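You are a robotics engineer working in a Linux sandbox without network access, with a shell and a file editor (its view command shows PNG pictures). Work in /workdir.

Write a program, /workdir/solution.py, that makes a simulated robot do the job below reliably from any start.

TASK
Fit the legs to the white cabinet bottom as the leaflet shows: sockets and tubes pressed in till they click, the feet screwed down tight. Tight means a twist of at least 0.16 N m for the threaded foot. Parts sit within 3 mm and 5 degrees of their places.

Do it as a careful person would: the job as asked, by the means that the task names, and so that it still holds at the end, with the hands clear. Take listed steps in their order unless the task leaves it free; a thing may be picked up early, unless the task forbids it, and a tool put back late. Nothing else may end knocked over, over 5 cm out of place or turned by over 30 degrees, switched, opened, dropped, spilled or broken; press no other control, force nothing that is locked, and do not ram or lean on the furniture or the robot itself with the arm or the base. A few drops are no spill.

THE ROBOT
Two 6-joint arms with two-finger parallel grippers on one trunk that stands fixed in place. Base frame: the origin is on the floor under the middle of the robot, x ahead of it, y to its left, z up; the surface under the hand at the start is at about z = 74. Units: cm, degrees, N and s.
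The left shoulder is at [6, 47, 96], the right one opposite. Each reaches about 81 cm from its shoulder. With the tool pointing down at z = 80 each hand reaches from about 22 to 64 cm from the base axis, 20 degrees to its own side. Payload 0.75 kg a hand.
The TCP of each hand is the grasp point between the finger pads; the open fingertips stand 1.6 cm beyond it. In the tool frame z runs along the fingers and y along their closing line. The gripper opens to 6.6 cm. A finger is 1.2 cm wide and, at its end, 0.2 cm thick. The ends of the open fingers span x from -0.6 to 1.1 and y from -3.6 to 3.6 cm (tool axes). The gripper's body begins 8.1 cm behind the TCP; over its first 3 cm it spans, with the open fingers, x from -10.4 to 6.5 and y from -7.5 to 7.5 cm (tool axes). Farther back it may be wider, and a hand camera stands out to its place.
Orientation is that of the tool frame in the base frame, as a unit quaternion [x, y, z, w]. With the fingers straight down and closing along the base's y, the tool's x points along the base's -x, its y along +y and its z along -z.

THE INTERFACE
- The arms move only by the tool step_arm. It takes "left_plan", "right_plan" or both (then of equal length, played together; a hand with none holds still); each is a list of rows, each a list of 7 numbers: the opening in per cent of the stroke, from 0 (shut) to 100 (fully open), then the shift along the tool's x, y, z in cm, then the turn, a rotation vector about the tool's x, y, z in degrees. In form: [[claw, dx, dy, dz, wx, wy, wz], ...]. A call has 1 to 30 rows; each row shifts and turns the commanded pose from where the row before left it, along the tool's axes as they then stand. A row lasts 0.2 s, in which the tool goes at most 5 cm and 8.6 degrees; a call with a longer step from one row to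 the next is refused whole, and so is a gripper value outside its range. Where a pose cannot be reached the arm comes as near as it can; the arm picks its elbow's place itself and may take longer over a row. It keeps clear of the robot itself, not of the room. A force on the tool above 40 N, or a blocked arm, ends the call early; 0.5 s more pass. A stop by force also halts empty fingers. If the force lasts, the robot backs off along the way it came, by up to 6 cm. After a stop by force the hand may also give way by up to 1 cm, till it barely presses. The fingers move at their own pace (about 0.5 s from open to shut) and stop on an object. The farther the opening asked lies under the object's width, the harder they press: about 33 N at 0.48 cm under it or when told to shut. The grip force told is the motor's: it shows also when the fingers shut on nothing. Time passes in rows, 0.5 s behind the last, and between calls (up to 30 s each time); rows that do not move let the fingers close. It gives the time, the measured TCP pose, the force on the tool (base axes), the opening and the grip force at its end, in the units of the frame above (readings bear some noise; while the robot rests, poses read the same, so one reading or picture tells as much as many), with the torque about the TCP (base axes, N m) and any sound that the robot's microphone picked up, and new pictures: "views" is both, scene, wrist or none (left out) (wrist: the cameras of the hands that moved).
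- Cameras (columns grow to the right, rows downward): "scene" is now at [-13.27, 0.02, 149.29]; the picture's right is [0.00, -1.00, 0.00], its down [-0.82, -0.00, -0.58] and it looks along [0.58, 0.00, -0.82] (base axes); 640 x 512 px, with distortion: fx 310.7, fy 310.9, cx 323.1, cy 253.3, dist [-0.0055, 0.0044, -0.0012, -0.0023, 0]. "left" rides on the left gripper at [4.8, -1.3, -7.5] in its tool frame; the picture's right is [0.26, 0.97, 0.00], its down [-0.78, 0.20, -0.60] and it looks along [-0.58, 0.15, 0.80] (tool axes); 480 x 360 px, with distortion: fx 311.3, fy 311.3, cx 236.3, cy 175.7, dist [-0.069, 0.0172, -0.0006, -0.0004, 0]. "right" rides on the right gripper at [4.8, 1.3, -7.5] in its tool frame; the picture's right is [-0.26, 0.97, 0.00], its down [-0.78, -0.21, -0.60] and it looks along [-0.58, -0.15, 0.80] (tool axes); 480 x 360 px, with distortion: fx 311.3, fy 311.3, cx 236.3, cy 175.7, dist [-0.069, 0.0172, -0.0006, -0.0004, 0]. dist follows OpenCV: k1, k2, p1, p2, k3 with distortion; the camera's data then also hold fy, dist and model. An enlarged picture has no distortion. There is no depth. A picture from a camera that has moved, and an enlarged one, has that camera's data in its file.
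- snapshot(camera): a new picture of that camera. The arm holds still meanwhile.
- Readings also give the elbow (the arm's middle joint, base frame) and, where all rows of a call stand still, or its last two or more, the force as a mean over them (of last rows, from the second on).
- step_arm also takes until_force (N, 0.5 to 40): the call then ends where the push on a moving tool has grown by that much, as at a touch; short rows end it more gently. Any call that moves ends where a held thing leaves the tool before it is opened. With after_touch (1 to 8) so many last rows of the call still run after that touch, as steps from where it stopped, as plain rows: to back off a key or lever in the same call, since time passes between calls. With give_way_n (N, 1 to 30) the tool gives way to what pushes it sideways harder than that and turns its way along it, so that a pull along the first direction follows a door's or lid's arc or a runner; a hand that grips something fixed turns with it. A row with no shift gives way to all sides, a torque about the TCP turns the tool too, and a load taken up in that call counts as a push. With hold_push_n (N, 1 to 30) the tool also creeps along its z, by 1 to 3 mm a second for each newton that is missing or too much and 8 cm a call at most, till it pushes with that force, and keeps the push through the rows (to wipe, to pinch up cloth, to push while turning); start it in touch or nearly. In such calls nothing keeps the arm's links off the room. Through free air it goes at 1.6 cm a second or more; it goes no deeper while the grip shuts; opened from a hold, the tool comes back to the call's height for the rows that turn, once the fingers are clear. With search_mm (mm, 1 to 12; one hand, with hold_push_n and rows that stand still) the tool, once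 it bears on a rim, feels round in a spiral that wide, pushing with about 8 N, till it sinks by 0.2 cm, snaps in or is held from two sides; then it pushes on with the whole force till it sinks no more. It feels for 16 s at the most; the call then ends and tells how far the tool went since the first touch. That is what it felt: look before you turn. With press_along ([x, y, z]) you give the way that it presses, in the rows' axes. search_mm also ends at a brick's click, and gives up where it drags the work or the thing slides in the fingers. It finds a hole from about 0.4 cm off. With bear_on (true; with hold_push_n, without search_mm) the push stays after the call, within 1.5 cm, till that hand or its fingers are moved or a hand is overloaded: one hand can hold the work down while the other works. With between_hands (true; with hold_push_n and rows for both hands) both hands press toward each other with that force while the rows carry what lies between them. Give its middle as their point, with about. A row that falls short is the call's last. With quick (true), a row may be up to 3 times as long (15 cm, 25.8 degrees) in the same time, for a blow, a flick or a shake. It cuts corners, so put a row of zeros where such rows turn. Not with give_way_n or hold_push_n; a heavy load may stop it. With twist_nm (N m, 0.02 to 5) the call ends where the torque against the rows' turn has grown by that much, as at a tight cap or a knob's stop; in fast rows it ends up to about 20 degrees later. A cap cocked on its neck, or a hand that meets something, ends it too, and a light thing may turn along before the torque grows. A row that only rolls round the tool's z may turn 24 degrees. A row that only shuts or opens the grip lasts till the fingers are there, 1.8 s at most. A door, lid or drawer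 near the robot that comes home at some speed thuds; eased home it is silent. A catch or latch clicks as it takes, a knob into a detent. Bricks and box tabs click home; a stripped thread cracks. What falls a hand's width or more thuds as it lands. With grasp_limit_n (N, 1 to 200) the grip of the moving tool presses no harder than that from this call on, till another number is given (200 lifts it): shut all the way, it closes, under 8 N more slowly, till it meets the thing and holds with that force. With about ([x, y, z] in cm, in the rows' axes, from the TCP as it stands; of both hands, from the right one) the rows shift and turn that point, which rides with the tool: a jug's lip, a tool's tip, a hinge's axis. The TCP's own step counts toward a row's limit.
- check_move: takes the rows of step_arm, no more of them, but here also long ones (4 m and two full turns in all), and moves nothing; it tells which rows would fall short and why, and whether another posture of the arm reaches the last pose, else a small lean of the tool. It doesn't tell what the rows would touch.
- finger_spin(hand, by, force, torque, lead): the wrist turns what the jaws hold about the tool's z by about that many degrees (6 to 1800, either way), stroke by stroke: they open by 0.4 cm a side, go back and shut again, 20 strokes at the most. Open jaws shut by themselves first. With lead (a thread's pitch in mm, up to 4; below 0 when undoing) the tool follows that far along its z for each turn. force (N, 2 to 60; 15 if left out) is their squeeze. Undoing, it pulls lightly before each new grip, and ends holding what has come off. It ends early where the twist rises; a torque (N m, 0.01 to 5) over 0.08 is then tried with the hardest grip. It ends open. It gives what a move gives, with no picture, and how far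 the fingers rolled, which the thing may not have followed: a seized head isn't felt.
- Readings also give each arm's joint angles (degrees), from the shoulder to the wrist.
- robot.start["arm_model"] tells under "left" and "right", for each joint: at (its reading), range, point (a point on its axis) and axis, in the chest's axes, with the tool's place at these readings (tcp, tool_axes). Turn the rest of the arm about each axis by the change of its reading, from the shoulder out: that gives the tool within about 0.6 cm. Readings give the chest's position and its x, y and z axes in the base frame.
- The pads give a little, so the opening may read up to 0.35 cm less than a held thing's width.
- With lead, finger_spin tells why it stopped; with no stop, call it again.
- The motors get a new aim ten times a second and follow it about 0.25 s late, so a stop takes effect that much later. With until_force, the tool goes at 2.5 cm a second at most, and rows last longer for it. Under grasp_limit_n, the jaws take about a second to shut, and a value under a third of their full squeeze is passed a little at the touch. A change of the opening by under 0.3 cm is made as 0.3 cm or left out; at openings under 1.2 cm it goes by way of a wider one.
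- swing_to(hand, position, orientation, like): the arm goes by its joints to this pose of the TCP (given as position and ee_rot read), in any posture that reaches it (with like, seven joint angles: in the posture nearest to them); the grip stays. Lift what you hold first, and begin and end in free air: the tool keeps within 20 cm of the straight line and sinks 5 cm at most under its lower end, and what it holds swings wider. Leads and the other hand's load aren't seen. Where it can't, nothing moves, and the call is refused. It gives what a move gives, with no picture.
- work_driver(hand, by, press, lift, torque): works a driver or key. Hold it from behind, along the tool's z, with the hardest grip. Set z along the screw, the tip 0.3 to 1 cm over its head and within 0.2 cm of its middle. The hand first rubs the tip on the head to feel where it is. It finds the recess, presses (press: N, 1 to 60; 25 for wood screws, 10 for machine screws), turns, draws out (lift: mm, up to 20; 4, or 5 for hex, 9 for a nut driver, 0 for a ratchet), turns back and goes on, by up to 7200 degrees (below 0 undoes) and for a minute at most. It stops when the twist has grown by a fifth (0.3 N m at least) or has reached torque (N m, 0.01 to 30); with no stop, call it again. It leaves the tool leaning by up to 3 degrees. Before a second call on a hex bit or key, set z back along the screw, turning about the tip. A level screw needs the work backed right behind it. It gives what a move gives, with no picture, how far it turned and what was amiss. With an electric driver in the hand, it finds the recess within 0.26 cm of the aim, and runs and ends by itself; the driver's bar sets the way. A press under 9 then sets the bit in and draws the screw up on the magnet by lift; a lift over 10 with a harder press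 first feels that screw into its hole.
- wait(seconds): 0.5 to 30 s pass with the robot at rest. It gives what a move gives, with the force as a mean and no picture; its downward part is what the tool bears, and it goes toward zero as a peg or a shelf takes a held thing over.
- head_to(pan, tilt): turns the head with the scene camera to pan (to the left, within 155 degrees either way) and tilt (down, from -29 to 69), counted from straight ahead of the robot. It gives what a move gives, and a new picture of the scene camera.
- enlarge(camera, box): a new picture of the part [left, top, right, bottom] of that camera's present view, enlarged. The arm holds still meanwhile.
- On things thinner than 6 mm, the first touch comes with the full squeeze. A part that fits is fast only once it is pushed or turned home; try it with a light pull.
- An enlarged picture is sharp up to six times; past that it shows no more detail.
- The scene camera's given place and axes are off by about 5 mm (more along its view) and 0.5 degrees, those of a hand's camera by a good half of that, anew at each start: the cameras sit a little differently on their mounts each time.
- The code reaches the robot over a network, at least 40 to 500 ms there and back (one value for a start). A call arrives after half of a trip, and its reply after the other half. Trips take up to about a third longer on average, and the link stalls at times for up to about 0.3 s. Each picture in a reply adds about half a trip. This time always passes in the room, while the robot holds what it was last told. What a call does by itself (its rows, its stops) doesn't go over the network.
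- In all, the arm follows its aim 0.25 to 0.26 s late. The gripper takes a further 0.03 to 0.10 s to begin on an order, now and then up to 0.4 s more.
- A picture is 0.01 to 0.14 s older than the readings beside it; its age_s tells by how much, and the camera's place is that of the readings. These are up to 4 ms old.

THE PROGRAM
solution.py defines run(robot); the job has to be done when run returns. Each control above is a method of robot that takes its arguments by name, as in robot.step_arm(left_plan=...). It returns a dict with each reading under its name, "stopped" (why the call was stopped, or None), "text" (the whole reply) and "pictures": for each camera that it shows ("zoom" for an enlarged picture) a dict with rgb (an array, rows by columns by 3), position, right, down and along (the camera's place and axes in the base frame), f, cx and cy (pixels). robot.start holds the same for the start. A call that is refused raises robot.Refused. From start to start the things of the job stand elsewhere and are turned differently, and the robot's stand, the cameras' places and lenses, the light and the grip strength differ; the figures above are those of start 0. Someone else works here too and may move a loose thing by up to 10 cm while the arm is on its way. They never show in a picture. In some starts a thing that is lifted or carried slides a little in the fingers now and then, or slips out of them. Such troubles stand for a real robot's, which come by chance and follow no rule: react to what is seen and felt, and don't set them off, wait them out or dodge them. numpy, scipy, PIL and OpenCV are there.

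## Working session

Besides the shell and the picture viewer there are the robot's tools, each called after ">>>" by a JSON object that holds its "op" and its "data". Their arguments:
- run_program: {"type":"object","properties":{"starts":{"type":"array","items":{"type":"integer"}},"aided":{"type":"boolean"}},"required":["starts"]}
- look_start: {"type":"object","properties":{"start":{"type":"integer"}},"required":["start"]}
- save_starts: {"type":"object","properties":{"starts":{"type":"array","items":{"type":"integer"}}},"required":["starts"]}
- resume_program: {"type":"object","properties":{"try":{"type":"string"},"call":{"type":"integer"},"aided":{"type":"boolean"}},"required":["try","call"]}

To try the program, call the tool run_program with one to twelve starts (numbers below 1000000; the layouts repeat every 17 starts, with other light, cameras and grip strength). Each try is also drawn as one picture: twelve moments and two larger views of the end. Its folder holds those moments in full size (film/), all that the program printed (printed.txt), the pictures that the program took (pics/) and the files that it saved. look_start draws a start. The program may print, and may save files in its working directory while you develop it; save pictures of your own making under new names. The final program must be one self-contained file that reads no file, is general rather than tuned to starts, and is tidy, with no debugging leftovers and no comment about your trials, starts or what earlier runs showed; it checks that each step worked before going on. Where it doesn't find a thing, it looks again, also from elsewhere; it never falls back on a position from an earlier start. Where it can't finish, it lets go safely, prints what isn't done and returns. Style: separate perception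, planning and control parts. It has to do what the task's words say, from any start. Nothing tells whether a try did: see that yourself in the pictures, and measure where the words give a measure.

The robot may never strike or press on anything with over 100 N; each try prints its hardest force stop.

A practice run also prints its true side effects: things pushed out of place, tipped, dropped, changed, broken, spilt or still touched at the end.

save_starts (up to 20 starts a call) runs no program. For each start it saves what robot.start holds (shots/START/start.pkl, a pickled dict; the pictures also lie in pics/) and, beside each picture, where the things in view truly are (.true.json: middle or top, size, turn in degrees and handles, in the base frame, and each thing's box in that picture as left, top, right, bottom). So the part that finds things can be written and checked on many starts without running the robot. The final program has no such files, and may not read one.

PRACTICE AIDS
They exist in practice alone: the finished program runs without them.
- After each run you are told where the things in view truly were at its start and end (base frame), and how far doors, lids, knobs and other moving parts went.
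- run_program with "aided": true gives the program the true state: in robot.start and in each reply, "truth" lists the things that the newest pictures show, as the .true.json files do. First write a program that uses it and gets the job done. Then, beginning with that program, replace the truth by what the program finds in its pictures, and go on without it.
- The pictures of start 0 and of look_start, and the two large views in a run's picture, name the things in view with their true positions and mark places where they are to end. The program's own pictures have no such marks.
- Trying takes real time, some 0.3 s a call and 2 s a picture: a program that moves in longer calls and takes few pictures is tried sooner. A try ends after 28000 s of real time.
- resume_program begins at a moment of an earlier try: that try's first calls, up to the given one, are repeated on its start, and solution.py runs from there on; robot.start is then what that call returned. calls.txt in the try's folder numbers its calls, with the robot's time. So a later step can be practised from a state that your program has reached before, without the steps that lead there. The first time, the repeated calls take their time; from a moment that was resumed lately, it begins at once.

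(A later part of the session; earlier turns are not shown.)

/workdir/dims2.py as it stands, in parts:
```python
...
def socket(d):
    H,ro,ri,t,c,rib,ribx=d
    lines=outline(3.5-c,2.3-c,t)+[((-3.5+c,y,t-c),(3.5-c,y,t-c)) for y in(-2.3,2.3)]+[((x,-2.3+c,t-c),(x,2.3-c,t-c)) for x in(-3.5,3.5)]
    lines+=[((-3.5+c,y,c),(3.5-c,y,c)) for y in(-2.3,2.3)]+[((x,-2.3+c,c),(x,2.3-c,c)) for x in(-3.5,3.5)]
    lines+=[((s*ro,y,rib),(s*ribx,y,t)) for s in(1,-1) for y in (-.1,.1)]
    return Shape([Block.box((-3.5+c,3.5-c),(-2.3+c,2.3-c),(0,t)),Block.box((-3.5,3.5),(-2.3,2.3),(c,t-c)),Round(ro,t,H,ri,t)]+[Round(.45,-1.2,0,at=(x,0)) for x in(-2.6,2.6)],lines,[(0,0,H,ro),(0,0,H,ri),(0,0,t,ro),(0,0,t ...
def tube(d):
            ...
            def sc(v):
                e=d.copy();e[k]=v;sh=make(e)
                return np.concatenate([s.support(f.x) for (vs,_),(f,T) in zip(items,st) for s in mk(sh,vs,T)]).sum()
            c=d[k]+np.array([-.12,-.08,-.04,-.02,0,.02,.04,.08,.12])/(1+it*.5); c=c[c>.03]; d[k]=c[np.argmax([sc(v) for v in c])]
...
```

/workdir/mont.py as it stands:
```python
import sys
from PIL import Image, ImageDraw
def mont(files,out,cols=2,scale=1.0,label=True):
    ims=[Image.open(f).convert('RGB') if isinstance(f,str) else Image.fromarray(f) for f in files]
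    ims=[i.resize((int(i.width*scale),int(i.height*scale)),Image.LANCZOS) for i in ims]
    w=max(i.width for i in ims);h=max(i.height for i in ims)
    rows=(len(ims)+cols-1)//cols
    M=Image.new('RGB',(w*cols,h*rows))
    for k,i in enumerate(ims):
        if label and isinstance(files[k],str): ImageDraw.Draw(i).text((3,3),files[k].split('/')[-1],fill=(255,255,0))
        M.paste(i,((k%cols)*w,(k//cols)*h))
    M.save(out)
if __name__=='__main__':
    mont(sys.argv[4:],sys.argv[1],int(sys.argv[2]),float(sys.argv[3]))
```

View /workdir/v/a.png

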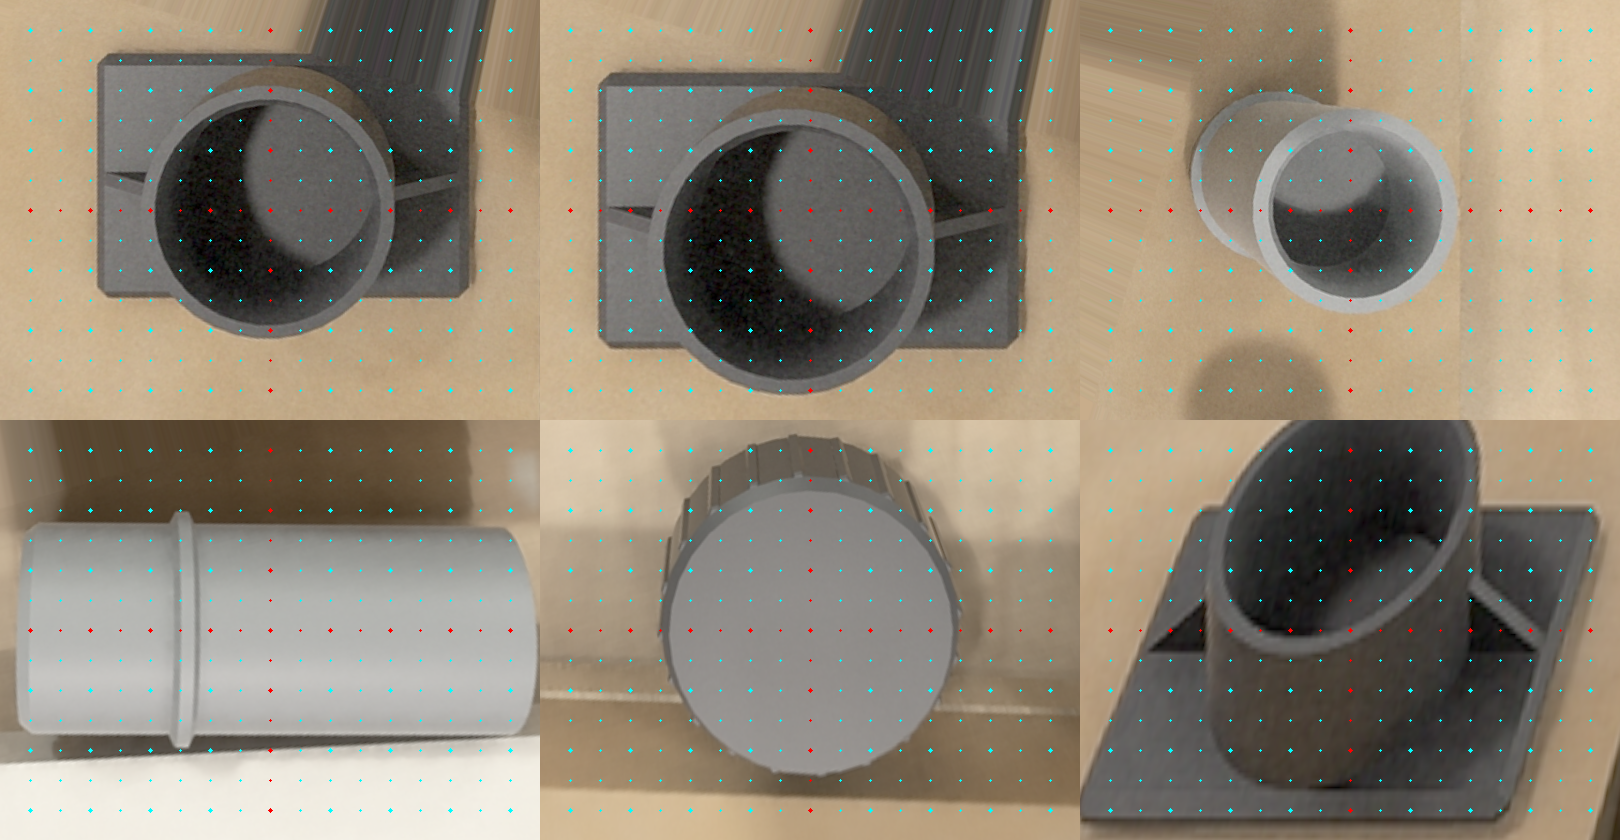

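```bash
cd /workdir; sed -i 's/(c,t-c)),Round/(min(c,t-c)-.001,max(c,t-c))),Round/; s/T)\]).sum()/T)]).mean()/' dims2.py; python3 dims2.py 2>&1 | tail -30
```

```text
socket [2.7  2.1  1.87 0.4  0.18 1.58 3.32] [0.7, 0.69, 0.71]
socket [2.67 2.1  1.87 0.41 0.19 1.5  3.33] [0.79, 0.76, 0.81]
socket [2.65 2.1  1.87 0.42 0.19 1.46 3.32] [0.81, 0.78, 0.83]
socket [2.65 2.1  1.87 0.42 0.19 1.45 3.32] [0.82, 0.79, 0.84]
[-0.03  0.03  0.13  0.17 -0.11 -0.01 -0.03 -0.   -0.05  0.02  0.01  0.    0.02 -0.02  0.03]
[-0.03  0.06  0.09 -0.01 -0.48  0.25 -0.   -0.01 -0.02  0.01 -0.    0.01]
[-0.03  0.02  0.06  0.04  3.45 -1.32 -0.03  0.02 -0.03  0.03 -0.03  0.02]
tube [1.72 1.46 1.9  2.5  2.71 1.47 0.2 ] [0.68, 0.78, 0.69]
tube [1.72 1.46 1.9  2.5  2.71 1.47 0.2 ] [0.73, 0.78, 0.76]
tube [1.71 1.46 1.9  2.5  2.71 1.46 0.2 ] [0.73, 0.78, 0.76]
tube [1.71 1.45 1.9  2.5  2.71 1.46 0.2 ] [0.74, 0.79, 0.76]
[ 0.06  0.04 -0.05 -0.08  0.05  0.   -0.03  0.03 -0.01  0.02 -0.04  0.02]
[-0.09 -0.07  0.04  0.01  0.38  0.83  0.    0.04 -0.01  0.01 -0.03  0.  ]
[ 0.06 -0.04 -0.08  0.1   0.2   0.    0.02  0.02  0.02 -0.03 -0.01 -0.01]
foot [1.45 2.42 2.28 0.16 1.16] [0.69, 0.68]
foot [1.45 2.42 2.29 0.16 1.16] [0.74, 0.71]
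foot [1.45 2.43 2.29 0.16 1.16] [0.74, 0.72]
foot [1.45 2.44 2.3  0.17 1.16] [0.75, 0.74]
[-0.03 -0.08  0.2   0.66 -0.55 -0.   -0.02  0.11 -0.1   0.03 -0.1   0.07]
[-0.04  0.    0.12 -0.8  -2.07  0.    0.01 -0.   -0.02]
```

View /workdir/v/a.png

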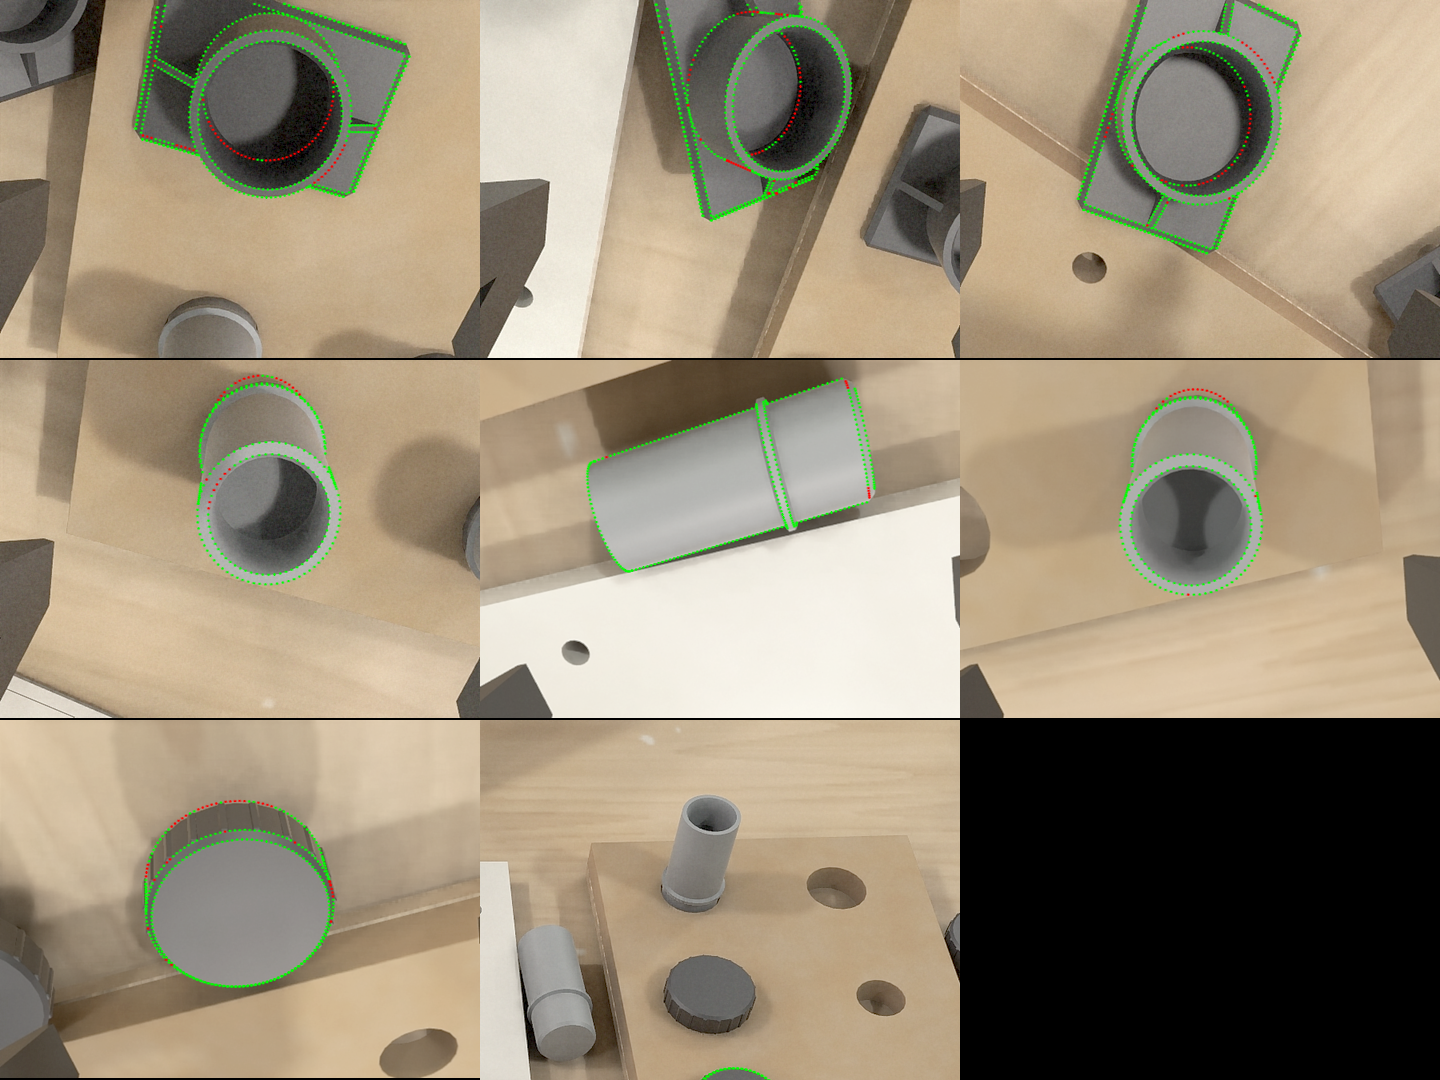

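```bash
cd /workdir; cat >> fr1.py <<'E'
def feats(q):
    a=np.radians(q); tool=np.sin(a[1]+a[2])*np.cos(a[4])+np.cos(a[1]+a[2])*np.sin(a[4])*np.cos(a[3])
    return np.array([1,np.sin(a[1]+.196),np.sin(a[1]+a[2]),tool])
for j in range(6):
  for sg in (1,-1):
    rr=[r for r in rows if r[6][j]*sg>.8 and np.isfinite(r[3]).all() and r[4][2]>45]
    A=np.array([feats(r[4]) for r in rr])[:,:4 if j in(1,2,4) else 1];b=np.array([(r[3]-r[4])[j] for r in rr])
    if j==2: A[:,1]=0
    if j==4: A[:,1:3]=0
    x=least_squares(lambda x:np.r_[A@x-b,x*.01],np.zeros(A.shape[1]),loss='soft_l1',f_scale=.1).x
    print(j+1,sg,len(rr),x,'sd',(1.48*np.median(np.abs(A@x-b))).round(2))
E
python3 fr1.py
```

```text
1 1 100 [0.16] sd 0.08
1 -1 125 [-0.17] sd 0.09
2 1 76 [-0.   -0.43  0.01 -0.01] sd 0.12
2 -1 142 [-0.27 -1.54 -1.33 -0.29] sd 0.15
3 1 157 [ 0.17  0.   -0.06 -0.  ] sd 0.2
3 -1 96 [-0.78  0.   -0.04  0.06] sd 0.22
4 1 125 [0.23] sd 0.23
4 -1 108 [-0.18] sd 0.19
5 1 97 [ 0.23  0.    0.   -0.22] sd 0.17
5 -1 154 [-0.25  0.    0.   -0.13] sd 0.21
6 1 125 [0.28] sd 0.25
6 -1 119 [-0.21] sd 0.21
```

```bash
cd /workdir && ls -la . src runs && cat src/00_base.py src/10_shape.py
```

```text
.:
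total 21040
drwxr-xr-x  8 agent agent     4096 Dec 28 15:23 .
drwxr-xr-x 22 root  root      4096 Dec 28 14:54 ..
-rw-r--r--  1 agent agent 20433832 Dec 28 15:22 V.pkl
-rw-r--r--  1 agent agent      795 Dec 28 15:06 an1.py
-rw-r--r--  1 agent agent     1697 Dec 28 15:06 an2.py
-rw-r--r--  1 agent agent  1009895 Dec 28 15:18 cal1.pkl
-rw-r--r--  1 agent agent     2197 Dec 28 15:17 cal1.py
-rw-r--r--  1 agent agent     2263 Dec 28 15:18 cal2.py
-rw-r--r--  1 agent agent     2137 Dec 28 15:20 cals.pkl
-rw-r--r--  1 agent agent     2616 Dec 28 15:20 dev.py
-rw-r--r--  1 agent agent      678 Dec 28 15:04 devlog.py
-rw-r--r--  1 agent agent     1149 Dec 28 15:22 dims.py
-rw-r--r--  1 agent agent     3130 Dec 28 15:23 dims2.py
-rw-r--r--  1 agent agent      569 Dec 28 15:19 exphead.py
-rw-r--r--  1 agent agent     2618 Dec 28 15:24 fr1.py
-rw-r--r--  1 agent agent     1070 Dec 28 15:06 kin.py
-rw-r--r--  1 agent agent      718 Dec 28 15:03 mont.py
drwxr-xr-x  2 agent agent     4096 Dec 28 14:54 pics
drwxr-xr-x 16 agent agent     4096 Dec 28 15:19 runs
drwxr-xr-x 19 agent agent     4096 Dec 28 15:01 shots
-rw-r--r--  1 agent agent     7498 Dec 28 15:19 solution.py
drwxr-xr-x  2 agent agent     4096 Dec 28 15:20 src
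drwxr-xr-x  3 agent agent     4096 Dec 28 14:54 start0
-rw-r--r--  1 agent agent     1252 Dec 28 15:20 t.py
drwxr-xr-x  2 agent agent     4096 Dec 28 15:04 v

runs:
total 64
drwxr-xr-x 16 agent agent 4096 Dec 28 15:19 .
drwxr-xr-x  8 agent agent 4096 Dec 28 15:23 ..
drwxr-xr-x  3 agent agent 4096 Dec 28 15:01 002_start1
drwxr-xr-x  4 agent agent 4096 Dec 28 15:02 003_start0
drwxr-xr-x  4 agent agent 4096 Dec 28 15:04 004_start15
drwxr-xr-x  4 agent agent 4096 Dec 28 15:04 004_start3
drwxr-xr-x  4 agent agent 4096 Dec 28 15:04 004_start6
drwxr-xr-x  4 agent agent 4096 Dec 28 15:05 005_start0
drwxr-xr-x  4 agent agent 4096 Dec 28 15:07 006_start0
drwxr-xr-x  4 agent agent 4096 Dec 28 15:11 007_start0
drwxr-xr-x  4 agent agent 4096 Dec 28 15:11 007_start14
drwxr-xr-x  4 agent agent 4096 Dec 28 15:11 007_start17
drwxr-xr-x  4 agent agent 4096 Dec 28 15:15 008_start0
drwxr-xr-x  4 agent agent 4096 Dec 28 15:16 008_start14
drwxr-xr-x  4 agent agent 4096 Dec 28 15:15 008_start17
drwxr-xr-x  4 agent agent 4096 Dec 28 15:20 009_start0

src:
total 40
drwxr-xr-x 2 agent agent 4096 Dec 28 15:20 .
drwxr-xr-x 8 agent agent 4096 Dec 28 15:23 ..
-rw-r--r-- 1 agent agent 5578 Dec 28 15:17 00_base.py
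-rw-r--r-- 1 agent agent 5405 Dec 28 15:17 10_shape.py
-rw-r--r-- 1 agent agent 8293 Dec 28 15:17 20_fit.py
-rw-r--r-- 1 agent agent 1032 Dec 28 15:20 30_calib.py
import itertools
from dataclasses import dataclass, field

import cv2
import numpy as np
from scipy.ndimage import gaussian_filter1d
from scipy.optimize import least_squares
from scipy.spatial import ConvexHull
from scipy.spatial.transform import Rotation

# ======================================================================================
# Geometry
# ======================================================================================

UP = np.array([0.0, 0.0, 1.0])


def unit(v):
    v = np.asarray(v, float)
    return v / np.maximum(np.linalg.norm(v, axis=-1, keepdims=True), 1e-12)


def pose(R=None, p=None):
    T = np.eye(4)
    if R is not None:
        T[:3, :3] = R
    if p is not None:
        T[:3, 3] = p
    return T


def shift(x, y=None, z=None):
    return pose(p=x if y is None else (x, y, z))


def turn(axis, degrees):
    """Rotation(s) about the x, y or z axis as 4 x 4 matrices."""
    a = np.radians(np.asarray(degrees, float))
    i, j = {"x": (1, 2), "y": (2, 0), "z": (0, 1)}[axis]
    T = np.broadcast_to(np.eye(4), a.shape + (4, 4)).copy()
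    T[..., i, i] = T[..., j, j] = np.cos(a)
    T[..., j, i], T[..., i, j] = np.sin(a), -np.sin(a)
    return T


def inverse(T):
    out = np.zeros_like(T)
    out[..., :3, :3] = np.swapaxes(T[..., :3, :3], -1, -2)
    out[..., :3, 3] = -np.einsum("...ij,...j->...i", out[..., :3, :3], T[..., :3, 3])
    out[..., 3, 3] = 1
    return out


def apply(T, points):
    points = np.asarray(points, float)
    if T.ndim == 2:
        return points @ T[:3, :3].T + T[:3, 3]
    return points @ np.swapaxes(T[..., :3, :3], -1, -2) + T[..., None, :3, 3]


def spin(rotvec):
    """Rotation matrix of a rotation vector in degrees."""
    return cv2.Rodrigues(np.radians(np.asarray(rotvec, float)))[0]


def rotvec_of(R):
    return Rotation.from_matrix(R[..., :3, :3]).as_rotvec(degrees=True)


def nudge(T, d):
    """T shifted by d[:3] and turned about its own origin by d[3:], both in the outer axes."""
    return pose(spin(d[3:6]) @ T[:3, :3], T[:3, 3] + d[:3])


def offset(A, B):
    """The nudge that takes A to B."""
    return np.r_[B[:3, 3] - A[:3, 3], rotvec_of(B[:3, :3] @ A[:3, :3].T)]


def angle(a, b):
    return np.degrees(np.arccos(np.clip(np.sum(unit(a) * unit(b), axis=-1), -1, 1)))


def wrap(degrees, period=360.0):
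    return (degrees + period / 2) % period - period / 2


def heading(v):
    return np.degrees(np.arctan2(v[..., 1], v[..., 0]))


def length(v):
    return np.linalg.norm(v, axis=-1)


class Kinematics:
    """Closed-form kinematics of one arm, with the link sizes that the robot reports."""

    def __init__(self, model, chest):
        six = [0, 1, 3, 4, 5, 6]
        points, at = np.array(model["point"])[six], np.array(model["at"])[six]
        self.side = float(np.sign(model["axis"][0][2]))
        self.shoulder = points[1] + chest
        self.upper = length(points[2] - points[1])
        self.fore = length(points[4] - points[2])
        self.hand = length(np.array(model["tcp"]) - points[4])
        upper = points[2] - points[1]
        outward = upper[0] * np.cos(np.radians(at[0])) + upper[1] * np.sin(np.radians(self.side * at[0]))
        self.crook = np.degrees(np.arctan2(outward, upper[2])) - at[1]
        self.low, self.high = np.array(model["range"])[six].T

    def frames(self, q):
        """Frames after each joint, and last the tool's."""
        q = np.moveaxis(np.asarray(q, float), -1, 0)
        waist = shift(self.shoulder) @ turn("z", self.side * q[0])
        upper = waist @ turn("y", q[1] + self.crook)
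        fore = upper @ shift(0, 0, self.upper) @ turn("y", q[2] - self.crook)
        roll = fore @ turn("z", self.side * q[3])
        wrist = roll @ shift(0, 0, self.fore) @ turn("y", q[4])
        hand = wrist @ turn("z", self.side * q[5])
        return waist, upper, fore, roll, wrist, hand, hand @ shift(0, 0, self.hand)

    def tool(self, q):
        return self.frames(q)[-1]

    def axes(self, q):
        frames = self.frames(q)
        signs = (self.side, 1, 1, self.side, 1, self.side)
        axes = np.array([s * F[:3, k] for F, k, s in zip(frames, (2, 1, 1, 2, 1, 2), signs)])
        return axes, np.array([F[:3, 3] for F in frames[:6]]), frames

    def jacobian(self, q, point=None):
        """Shift (cm) of the point and turn (radians) of the tool for a radian of each joint."""
        axes, origins, frames = self.axes(q)
        point = frames[-1][:3, 3] if point is None else point
        return np.vstack([np.cross(axes, point - origins).T, axes.T])

    def joints(self, T):
        """Elbow-up joint angles for tool poses; not a number where they are out of reach."""
        wrist = T[..., :3, 3] - self.hand * T[..., :3, 2] - self.shoulder
        out, span = length(wrist[..., :2]), length(wrist)
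        with np.errstate(invalid="ignore"):
            bend = np.arccos((span ** 2 - self.upper ** 2 - self.fore ** 2) / (2 * self.upper * self.fore))
        lean = np.arctan2(out, wrist[..., 2]) - np.arctan2(self.fore * np.sin(bend),
                                                           self.upper + self.fore * np.cos(bend))
        yaw = heading(wrist)
        M = inverse(turn("z", yaw) @ turn("y", np.degrees(lean + bend))) @ T
        q = [self.side * yaw, np.degrees(lean) - self.crook, np.degrees(bend) + self.crook,
             self.side * np.degrees(np.arctan2(M[..., 1, 2], M[..., 0, 2])),
             np.degrees(np.arccos(np.clip(M[..., 2, 2], -1, 1))),
             self.side * np.degrees(np.arctan2(M[..., 2, 1], -M[..., 2, 0]))]
        return np.stack(q, axis=-1)


# ======================================================================================
# Shapes
# ======================================================================================


class Round:
    """An upright cylinder, bored from above down to `floor` if `bore` is given."""

    def __init__(self, radius, low, high, bore=0.0, floor=0.0, at=(0.0, 0.0)):
        self.radius, self.low, self.high, self.bore, self.floor = radius, low, high, bore, floor
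        self.at = np.array(at, float)

    def _span(self, start, way, radius, low, high):
        p, d = start[:, :2] - self.at, way[:, :2]
        a, b = np.sum(d * d, 1) + 1e-12, np.sum(p * d, 1)
        root = np.sqrt(np.maximum(b * b - a * (np.sum(p * p, 1) - radius ** 2), 0))
        rise = np.where(np.abs(way[:, 2]) < 1e-9, 1e-9, way[:, 2])
        t0, t1 = (low - start[:, 2]) / rise, (high - start[:, 2]) / rise
        return (np.maximum(np.maximum((-b - root) / a, np.minimum(t0, t1)), 0),
                np.minimum(np.minimum((-b + root) / a, np.maximum(t0, t1)), 1))

    def blocks(self, start, way, grow):
        enter, leave = self._span(start, way, self.radius + grow, self.low - grow, self.high + grow)
        inside = leave - enter
        if self.bore:
            a, b = self._span(start, way, self.bore - grow, self.floor + grow, self.high + 1)
            inside = inside - np.maximum(np.minimum(leave, b) - np.maximum(enter, a), 0)
        return inside > 1e-7

    def distance(self, points):
        out = length(points[..., :2] - self.at) - self.radius
        along = np.abs(points[..., 2] - (self.low + self.high) / 2) - (self.high - self.low) / 2
        return np.hypot(np.maximum(out, 0), np.maximum(along, 0)) + np.minimum(np.maximum(out, along), 0)

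    def corners(self):
        a = np.linspace(0, 2 * np.pi, 24, endpoint=False)
        ring = self.at + self.radius * np.c_[np.cos(a), np.sin(a)]
        return np.vstack([np.c_[ring, np.full(24, z)] for z in (self.low, self.high)])


class Block:
    """The convex hull of some points."""

    def __init__(self, points):
        self.points = np.array(points, float)
        self.planes = np.unique(ConvexHull(self.points).equations.round(5) + 0.0, axis=0)

    @classmethod
    def box(cls, xs, ys, zs):
        return cls(list(itertools.product(xs, ys, zs)))

    def blocks(self, start, way, grow):
        outside = start @ self.planes[:, :3].T + self.planes[:, 3] - grow
        rate = way @ self.planes[:, :3].T
        t = -outside / np.where(np.abs(rate) < 1e-9, 1e-9, rate)
        return np.where(rate > -1e-9, t, 1).min(1).clip(max=1) > np.where(rate <= -1e-9, t, 0).max(1)

    def distance(self, points):
        return (points @ self.planes[:, :3].T + self.planes[:, 3]).max(-1)

    def corners(self):
        return self.points


class Shape:
    """A thing's solids, and the edges by which it is recognised, in its own frame.

    lines: pairs of points; rings: (x, y, z, radius); walls, whose outline shows: (x, y, radius, low, high).
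    """

    def __init__(self, solids, lines=(), rings=(), walls=()):
        self.solids, self.lines, self.rings, self.walls = solids, list(lines), list(rings), list(walls)
        self.corners = np.vstack([s.corners() for s in solids])

    def hides(self, points, eye, grow=-0.02):
        hidden = np.zeros(len(points), bool)
        for solid in self.solids:
            hidden |= solid.blocks(points, eye - points, grow)
        return hidden

    def distance(self, points):
        return np.min([s.distance(points) for s in self.solids], axis=0)

    def edges(self, eye, step):
        """Points on the edges that can be seen from the eye, and the edges' directions there."""
        lines = list(self.lines)
        for x, y, radius, low, high in self.walls:
            to_eye = eye[:2] - (x, y)
            if length(to_eye) > 1.2 * radius:
                a = np.arctan2(to_eye[1], to_eye[0]) + np.array([1, -1]) * np.arccos(radius / length(to_eye))
                lines += [((u, v, low), (u, v, high)) for u, v in (x, y) + radius * np.c_[np.cos(a), np.sin(a)]]
        points, ways = [], []
        for a, b in np.array(lines, float).reshape(-1, 2, 3):
            n = max(int(length(b - a) / step), 1)
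            points.append(a + (np.arange(n)[:, None] + 0.5) / n * (b - a))
            ways.append(np.tile(unit(b - a), (n, 1)))
        for x, y, z, radius in self.rings:
            a = np.linspace(0, 2 * np.pi, max(int(2 * np.pi * radius / step), 14), endpoint=False)
            points.append(np.c_[x + radius * np.cos(a), y + radius * np.sin(a), np.full(len(a), z)])
            ways.append(np.c_[-np.sin(a), np.cos(a), np.zeros(len(a))])
        points, ways = np.vstack(points), np.vstack(ways)
        seen = ~self.hides(points, eye) & (length(np.cross(ways, unit(points - eye))) > 0.3)
        return points[seen], ways[seen]


def outline(x, y, z):
    corners = [(x, y, z), (-x, y, z), (-x, -y, z), (x, -y, z)]
    return list(zip(corners, corners[1:] + corners[:1]))


def slab(x, y, thickness, holes):
    """A drilled board; its frame lies in the middle of its top face."""
    uprights = [((u, v, 0), (u, v, -thickness)) for u in (x, -x) for v in (y, -y)]
    return Shape([Block.box((-x, x), (-y, y), (-thickness, 0))],
                 outline(x, y, 0) + outline(x, y, -thickness) + uprights,
                 [(u, v, 0, radius) for u, v, radius in holes])
```

```bash
cd /workdir && cat src/20_fit.py src/30_calib.py dev.py devlog.py exphead.py
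```

```text
# ======================================================================================
# Perception: pictures, and shapes fitted to their edges
# ======================================================================================


class Picture:
    """A picture without distortion, and the pose that its camera is said to have."""

    def __init__(self, raw):
        self.focal = np.array([raw["f"], raw.get("fy", raw["f"])], float)
        self.centre = np.array([raw["cx"], raw["cy"]], float)
        rgb = np.ascontiguousarray(raw["rgb"], dtype=np.uint8)
        if raw.get("dist") is not None:
            K = np.array([[self.focal[0], 0, self.centre[0]], [0, self.focal[1], self.centre[1]], [0, 0, 1]])
            maps = cv2.initUndistortRectifyMap(K, np.array(raw["dist"], float), None, K, rgb.shape[1::-1], cv2.CV_32F)
            rgb = cv2.remap(rgb, *maps, cv2.INTER_CUBIC, borderMode=cv2.BORDER_REPLICATE)
        self.rgb = rgb.astype(np.float32)
        self.size = np.array(rgb.shape[1::-1])
        axes = np.array([raw["right"], raw["down"], raw["along"]], float).T
        self.told = pose(Rotation.from_matrix(axes).as_matrix(), raw["position"])
        self._edge_maps = {}

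    def pixels(self, points):
        return points[..., :2] / np.maximum(points[..., 2:], 0.5) * self.focal + self.centre

    def rays(self, pixels):
        flat = (np.asarray(pixels, float) - self.centre) / self.focal
        return np.concatenate([flat, np.ones(flat.shape[:-1] + (1,))], -1)

    def inside(self, pixels, margin=3):
        return np.all((pixels >= margin) & (pixels < self.size - margin), axis=-1)

    def colours(self, pixels):
        return cv2.remap(self.rgb, pixels.astype(np.float32), None, cv2.INTER_LINEAR,
                         borderMode=cv2.BORDER_REPLICATE)

    def crossings(self, pixels, normals, reach, keep=4):
        """Offsets and strengths (0 to 1) of the clearest edges along each normal."""
        s = np.arange(-np.ceil(reach) - 3, np.ceil(reach) + 3.1, 0.5)
        across = pixels[:, None] + s[:, None] * normals[:, None]
        along = normals[:, None, ::-1] * (1, -1)
        profile = sum(self.colours(across + k * along) for k in (-2, -1, 0, 1, 2)) / 5
        slope = np.sqrt(np.mean((2 * gaussian_filter1d(profile, 1.6, axis=1, order=1)) ** 2, -1))
        contrast = slope / (profile.mean(-1) + 30) / EDGE_CONTRAST
        before, here, after = slope[:, :-2], slope[:, 1:-1], slope[:, 2:]
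        peak = (here > before) & (here >= after) & (np.abs(s[1:-1]) <= reach)
        strength = np.where(peak, (contrast ** 2 / (1 + contrast ** 2))[:, 1:-1], 0)
        place = s[1:-1] + (0.25 * (after - before) / np.maximum(2 * here - before - after, 1e-6)).clip(-0.5, 0.5)
        best = np.argsort(-strength, axis=1)[:, :keep]
        return np.take_along_axis(place, best, 1), np.take_along_axis(strength, best, 1)

    def edge_maps(self, spread):
        """For each of eight directions, how near (on the scale of `spread` pixels) such an edge is."""
        if spread not in self._edge_maps:
            smooth = cv2.GaussianBlur(self.rgb, (0, 0), 1.1)
            gx, gy = (cv2.Sobel(smooth, cv2.CV_32F, a, 1 - a, scale=0.125) for a in (1, 0))
            xx, yy, xy = (gx * gx).mean(-1), (gy * gy).mean(-1), (gx * gy).mean(-1)
            contrast = (xx + yy) / ((smooth.mean(-1) + 30) * EDGE_CONTRAST) ** 2
            direction = np.arctan2(2 * xy, xx - yy) / 2
            disc = cv2.getStructuringElement(cv2.MORPH_ELLIPSE, (2 * (spread // 2) + 1,) * 2)
            maps = [contrast / (1 + contrast) * np.cos(direction - k * np.pi / 8) ** 12 for k in range(8)]
            self._edge_maps[spread] = np.array([cv2.GaussianBlur(cv2.dilate(m.astype(np.float32), disc), (0, 0),
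                                                                 spread / 3) for m in maps])
        return self._edge_maps[spread]


EDGE_CONTRAST = 0.03


@dataclass
class Sight:
    """A shape in a picture. `place` gives its pose in the camera's frame for the unknowns of a fit;
    `screens` are other shapes, with their poses in the camera's frame, that may stand in the way."""
    picture: Picture
    shape: Shape
    place: object
    screens: list = field(default_factory=list)
    spacing: float = 5.0

    def samples(self, x):
        """Edge points (own frame) that should show, with their pixels and their normals in the picture."""
        T = self.place(x)
        eye = inverse(T)[:3, 3]
        points, ways = self.shape.edges(eye, self.spacing * length(eye) / self.picture.focal[0])
        seen = apply(T, points)
        keep = (seen[:, 2] > 2) & self.picture.inside(self.picture.pixels(seen))
        for shape, S in self.screens:
            to_screen = inverse(S)
            keep[keep] = ~shape.hides(apply(to_screen, seen[keep]), to_screen[:3, 3], 0.06)
        points, ways = points[keep], ways[keep]
        pixels = self.picture.pixels(apply(T, points))
        along = unit(self.picture.pixels(apply(T, points + 0.01 * ways)) - pixels)
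        return points, pixels, along[:, ::-1] * (1, -1)

    def linearise(self, x, reach):
        points, pixels, normals = self.samples(x)
        if len(points) < 3:
            return np.zeros((0, len(x))), np.zeros((0, 4)), np.zeros((0, 4))
        moved = [self.picture.pixels(apply(self.place(x + 1e-3 * e), points)) for e in np.eye(len(x))]
        slopes = np.sum((np.array(moved) - pixels) * normals, -1).T / 1e-3
        return (slopes,) + self.picture.crossings(pixels, normals, reach)

    def support(self, x, width=1.2):
        """For each edge point that should show, how well the picture bears it out (0 to 1)."""
        _, pixels, normals = self.samples(x)
        if len(pixels) < 3:
            return np.zeros(0)
        places, strengths = self.picture.crossings(pixels, normals, 3 * width)
        return (strengths * np.exp(-0.5 * (places / width) ** 2)).max(1)

    def slide(self, x, radius, spread):
        """The shift in the picture at which the edges match best, and that match (0 to 1)."""
        _, pixels, normals = self.samples(x)
        if len(pixels) < 8:
            return np.zeros(2), 0.0
        pick = slice(None, None, 1 + len(pixels) // 300)
        pixels, normals = pixels[pick], normals[pick]
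        maps = self.picture.edge_maps(spread)
        kind = np.round(np.arctan2(normals[:, 1], normals[:, 0]) * 8 / np.pi).astype(int) % 8
        steps = np.arange(-radius, radius + 1, max(spread // 2, 1))
        shifts = np.stack(np.meshgrid(steps, steps), -1).reshape(-1, 2)
        at = np.round(pixels + shifts[:, None]).astype(int)
        fits = self.picture.inside(at, 0)
        at = at.clip(0, self.picture.size - 1)
        match = np.where(fits, maps[kind, at[..., 1], at[..., 0]], 0.25).mean(1)
        best = np.argmax(match - 0.03 * (length(shifts) / radius) ** 2)
        return shifts[best].astype(float), float(match[best])


@dataclass
class Fit:
    x: np.ndarray
    information: np.ndarray     # what the edges alone say, as an inverse covariance
    covariance: np.ndarray
    score: float
    count: int


def fit_edges(sights, doubt, start=None, reaches=(10, 5, 3, 2)):
    """The unknowns, expected at zero within `doubt`, that lay the shapes' edges on the pictures' edges."""
    doubt = np.asarray(doubt, float)
    prior = np.diag(doubt ** -2.0) if doubt.ndim == 1 else np.linalg.inv(doubt)
    x = np.zeros(len(prior)) if start is None else np.array(start, float)
    information = 0 * prior
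    for reach in reaches:
        slopes, places, strengths = (np.vstack(a) for a in zip(*[s.linearise(x, reach) for s in sights]))
        step = np.zeros(len(x))
        for width in np.geomspace(reach / 2, max(reach / 5, 0.6), 6):
            share = strengths * np.exp(-0.5 * ((places - (slopes @ step)[:, None]) / width) ** 2)
            share /= (share.sum(1, keepdims=True) + 0.15) * max(2.0, 2 * width) ** 2
            information = slopes.T @ (share.sum(1)[:, None] * slopes)
            step = np.linalg.solve(information + prior, slopes.T @ (share * places).sum(1) - prior @ x)
        x = x + step
    support = np.concatenate([s.support(x) for s in sights])
    return Fit(x, information, np.linalg.inv(information + prior), float(support.sum() / (len(support) + 5)),
               len(support))



class Calibration:
    """How an arm and its camera truly stand, as against what the motors tell.

    Unknowns: six joint offsets, shift and tilt of the arm's foot, shift and turn of the camera on its mount.
    """

    DOUBT = np.array([1, 0.5, 0.5, 3, 3, 3] + [0.6, 0.6, 0.3, 0.3, 0.3] + [0.35] * 6)

    def __init__(self, kinematics, mount):
        self.kin, self.told_mount = kinematics, mount
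        self.x = np.zeros(len(self.DOUBT))

    def foot(self, x=None):
        x = self.x if x is None else x
        return shift(self.kin.shoulder + x[6:9]) @ pose(spin([x[9], x[10], 0])) @ shift(-self.kin.shoulder)

    def mount(self, x=None):
        return nudge(self.told_mount, (self.x if x is None else x)[11:17])

    def tool(self, q, x=None):
        x = self.x if x is None else x
        return self.foot(x) @ self.kin.tool(q + x[:6])

    def camera(self, q, x=None):
        return self.tool(q, x) @ self.mount(x)

    def joints(self, T):
        return self.kin.joints(inverse(self.foot()) @ T) - self.x[:6]

import glob,json,pickle,os,sys,time
for _f in sorted(glob.glob('/workdir/src/[0-9]*.py')): exec(compile(open(_f).read(),_f,'exec'))
from mont import mont
np.set_printoptions(precision=2,suppress=True,linewidth=200)
def load(f):
    raw=json.load(open(f.replace('.png','.json'))); raw['rgb']=cv2.imread(f)[...,::-1]
    return Picture(raw)
def draw(pic,sights,x,scale=1,gamma=1.0):
    im=np.ascontiguousarray(cv2.resize((255*(pic.rgb/255)**gamma).astype(np.uint8),None,fx=scale,fy=scale,interpolation=cv2.INTER_CUBIC))
    for s in sights:
        _,px,_=s.samples(x); sup=s.support(x)
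        for p,w in zip(px,sup):
            cv2.circle(im,tuple(np.round(((p+.5)*scale-.5)*16).astype(int)),int(10*scale**.5),(0,255,0) if w>.4 else (255,0,0),-1,cv2.LINE_AA,4)
    return im
def toolpose(r,h): return pose(Rotation.from_quat(r[h+'_ee_rot']).as_matrix(),r[h+'_position'])
def q6(r,h): return np.array(r[h+'_joint angles'])[[0,1,3,4,5,6]]
def pics_of(run):
    """log entries with their picture files attached"""
    L=pickle.load(open(run+'/log.pkl','rb'))
    files={c:sorted(glob.glob(f'{run}/pics/*_{c}.png'),key=lambda f:int(os.path.basename(f).split('_')[0])) for c in ('left','right','scene','zoom')}
    for name,kw,r in L:
        for c,p in (r.get('pictures') or {}).items():
            p['file']=files[c].pop(0) if files[c] else None
    return L
def qfine(K,r,h,told=None,mount=None):
    q=q6(r,h).astype(float); T=toolpose(r,h); w=np.r_[[1/.006]*3,[1/.04]*3]
    if told is not None: T=pose((told@inverse(mount))[:3,:3],T[:3,3]); w[3:]=1/.01
    J=K.jacobian(q).copy(); J[:3]*=np.pi/180
    A=np.vstack([J*w[:,None],np.eye(6)/.03]); b=np.r_[offset(K.tool(q),T)*w,np.zeros(6)]
    return q+np.linalg.lstsq(A,b,rcond=None)[0]
def calibs():
    D=pickle.load(open('/workdir/cal1.pkl','rb')); out={}
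    for run,(st,rows) in D.items():
        for h in ('left','right'):
            K=Kinematics(st['arm_model'][h],np.array([0,0,96.]))
            rr=[r for r in rows if r['h']==h and r['score']>.55]
            Ms=[inverse(toolpose(r['r'],h))@r['told'] for r in rr]
            M=pose(Rotation.from_matrix([m[:3,:3] for m in Ms]).mean().as_matrix(),np.mean([m[:3,3] for m in Ms],0))
            C=Calibration(K,M); qs=[qfine(K,r['r'],h,r['told'],M) for r in rr]
            W=[np.linalg.cholesky(np.linalg.inv(np.linalg.inv(r['info'])+np.diag([.02]*3+[.04]*3)**2)).T for r in rr]
            res=lambda x:np.concatenate([w@offset(C.camera(q,x),r['true']) for w,q,r in zip(W,qs,rr)]+[x/C.DOUBT])
            C.x=least_squares(res,C.x,loss='soft_l1').x; out[int(run.split('start')[1]),h]=C
    return out
class Logged:
    def __init__(s, robot):
        s.r=robot; s.log=[('start',{},s.strip(robot.start))]; s.start=robot.start; s.Refused=robot.Refused
    def strip(s,r):
        d=dict(r)
        if 'pictures' in d: d['pictures']={c:{k:v for k,v in p.items() if k!='rgb'} for c,p in (d['pictures'] or {}).items()}
        return d
    def __getattr__(s,name):
        def f(**kw):
            try: r=getattr(s.r,name)(**kw)
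            except s.Refused as e:
                s.log.append((name,kw,{'refused':str(e)})); raise
            s.log.append((name,kw,s.strip(r))); return r
        return f
    def save(s):
        import pickle; pickle.dump(s.log,open('log.pkl','wb'))
import time
def run(robot):
    robot=Logged(robot); t0=time.time()
    try: go(robot)
    finally: robot.save(); print('real',time.time()-t0)
def zoom(robot,p,P,w,cam='scene'):
    d=np.array(P)-p['position']
    u=p['cx']+p['f']*(d@p['right'])/(d@p['along']); v=p['cy']+p['f']*(d@p['down'])/(d@p['along'])
    k=.8 if cam=='scene' else .75
    return robot.enlarge(camera=cam,box=[int(u-w),int(v-w*k),int(u+w),int(v+w*k)])
def swing(robot,h,T):
    return robot.swing_to(hand=h,position=T[:3,3].tolist(),orientation=Rotation.from_matrix(T[:3,:3]).as_quat().tolist())
```

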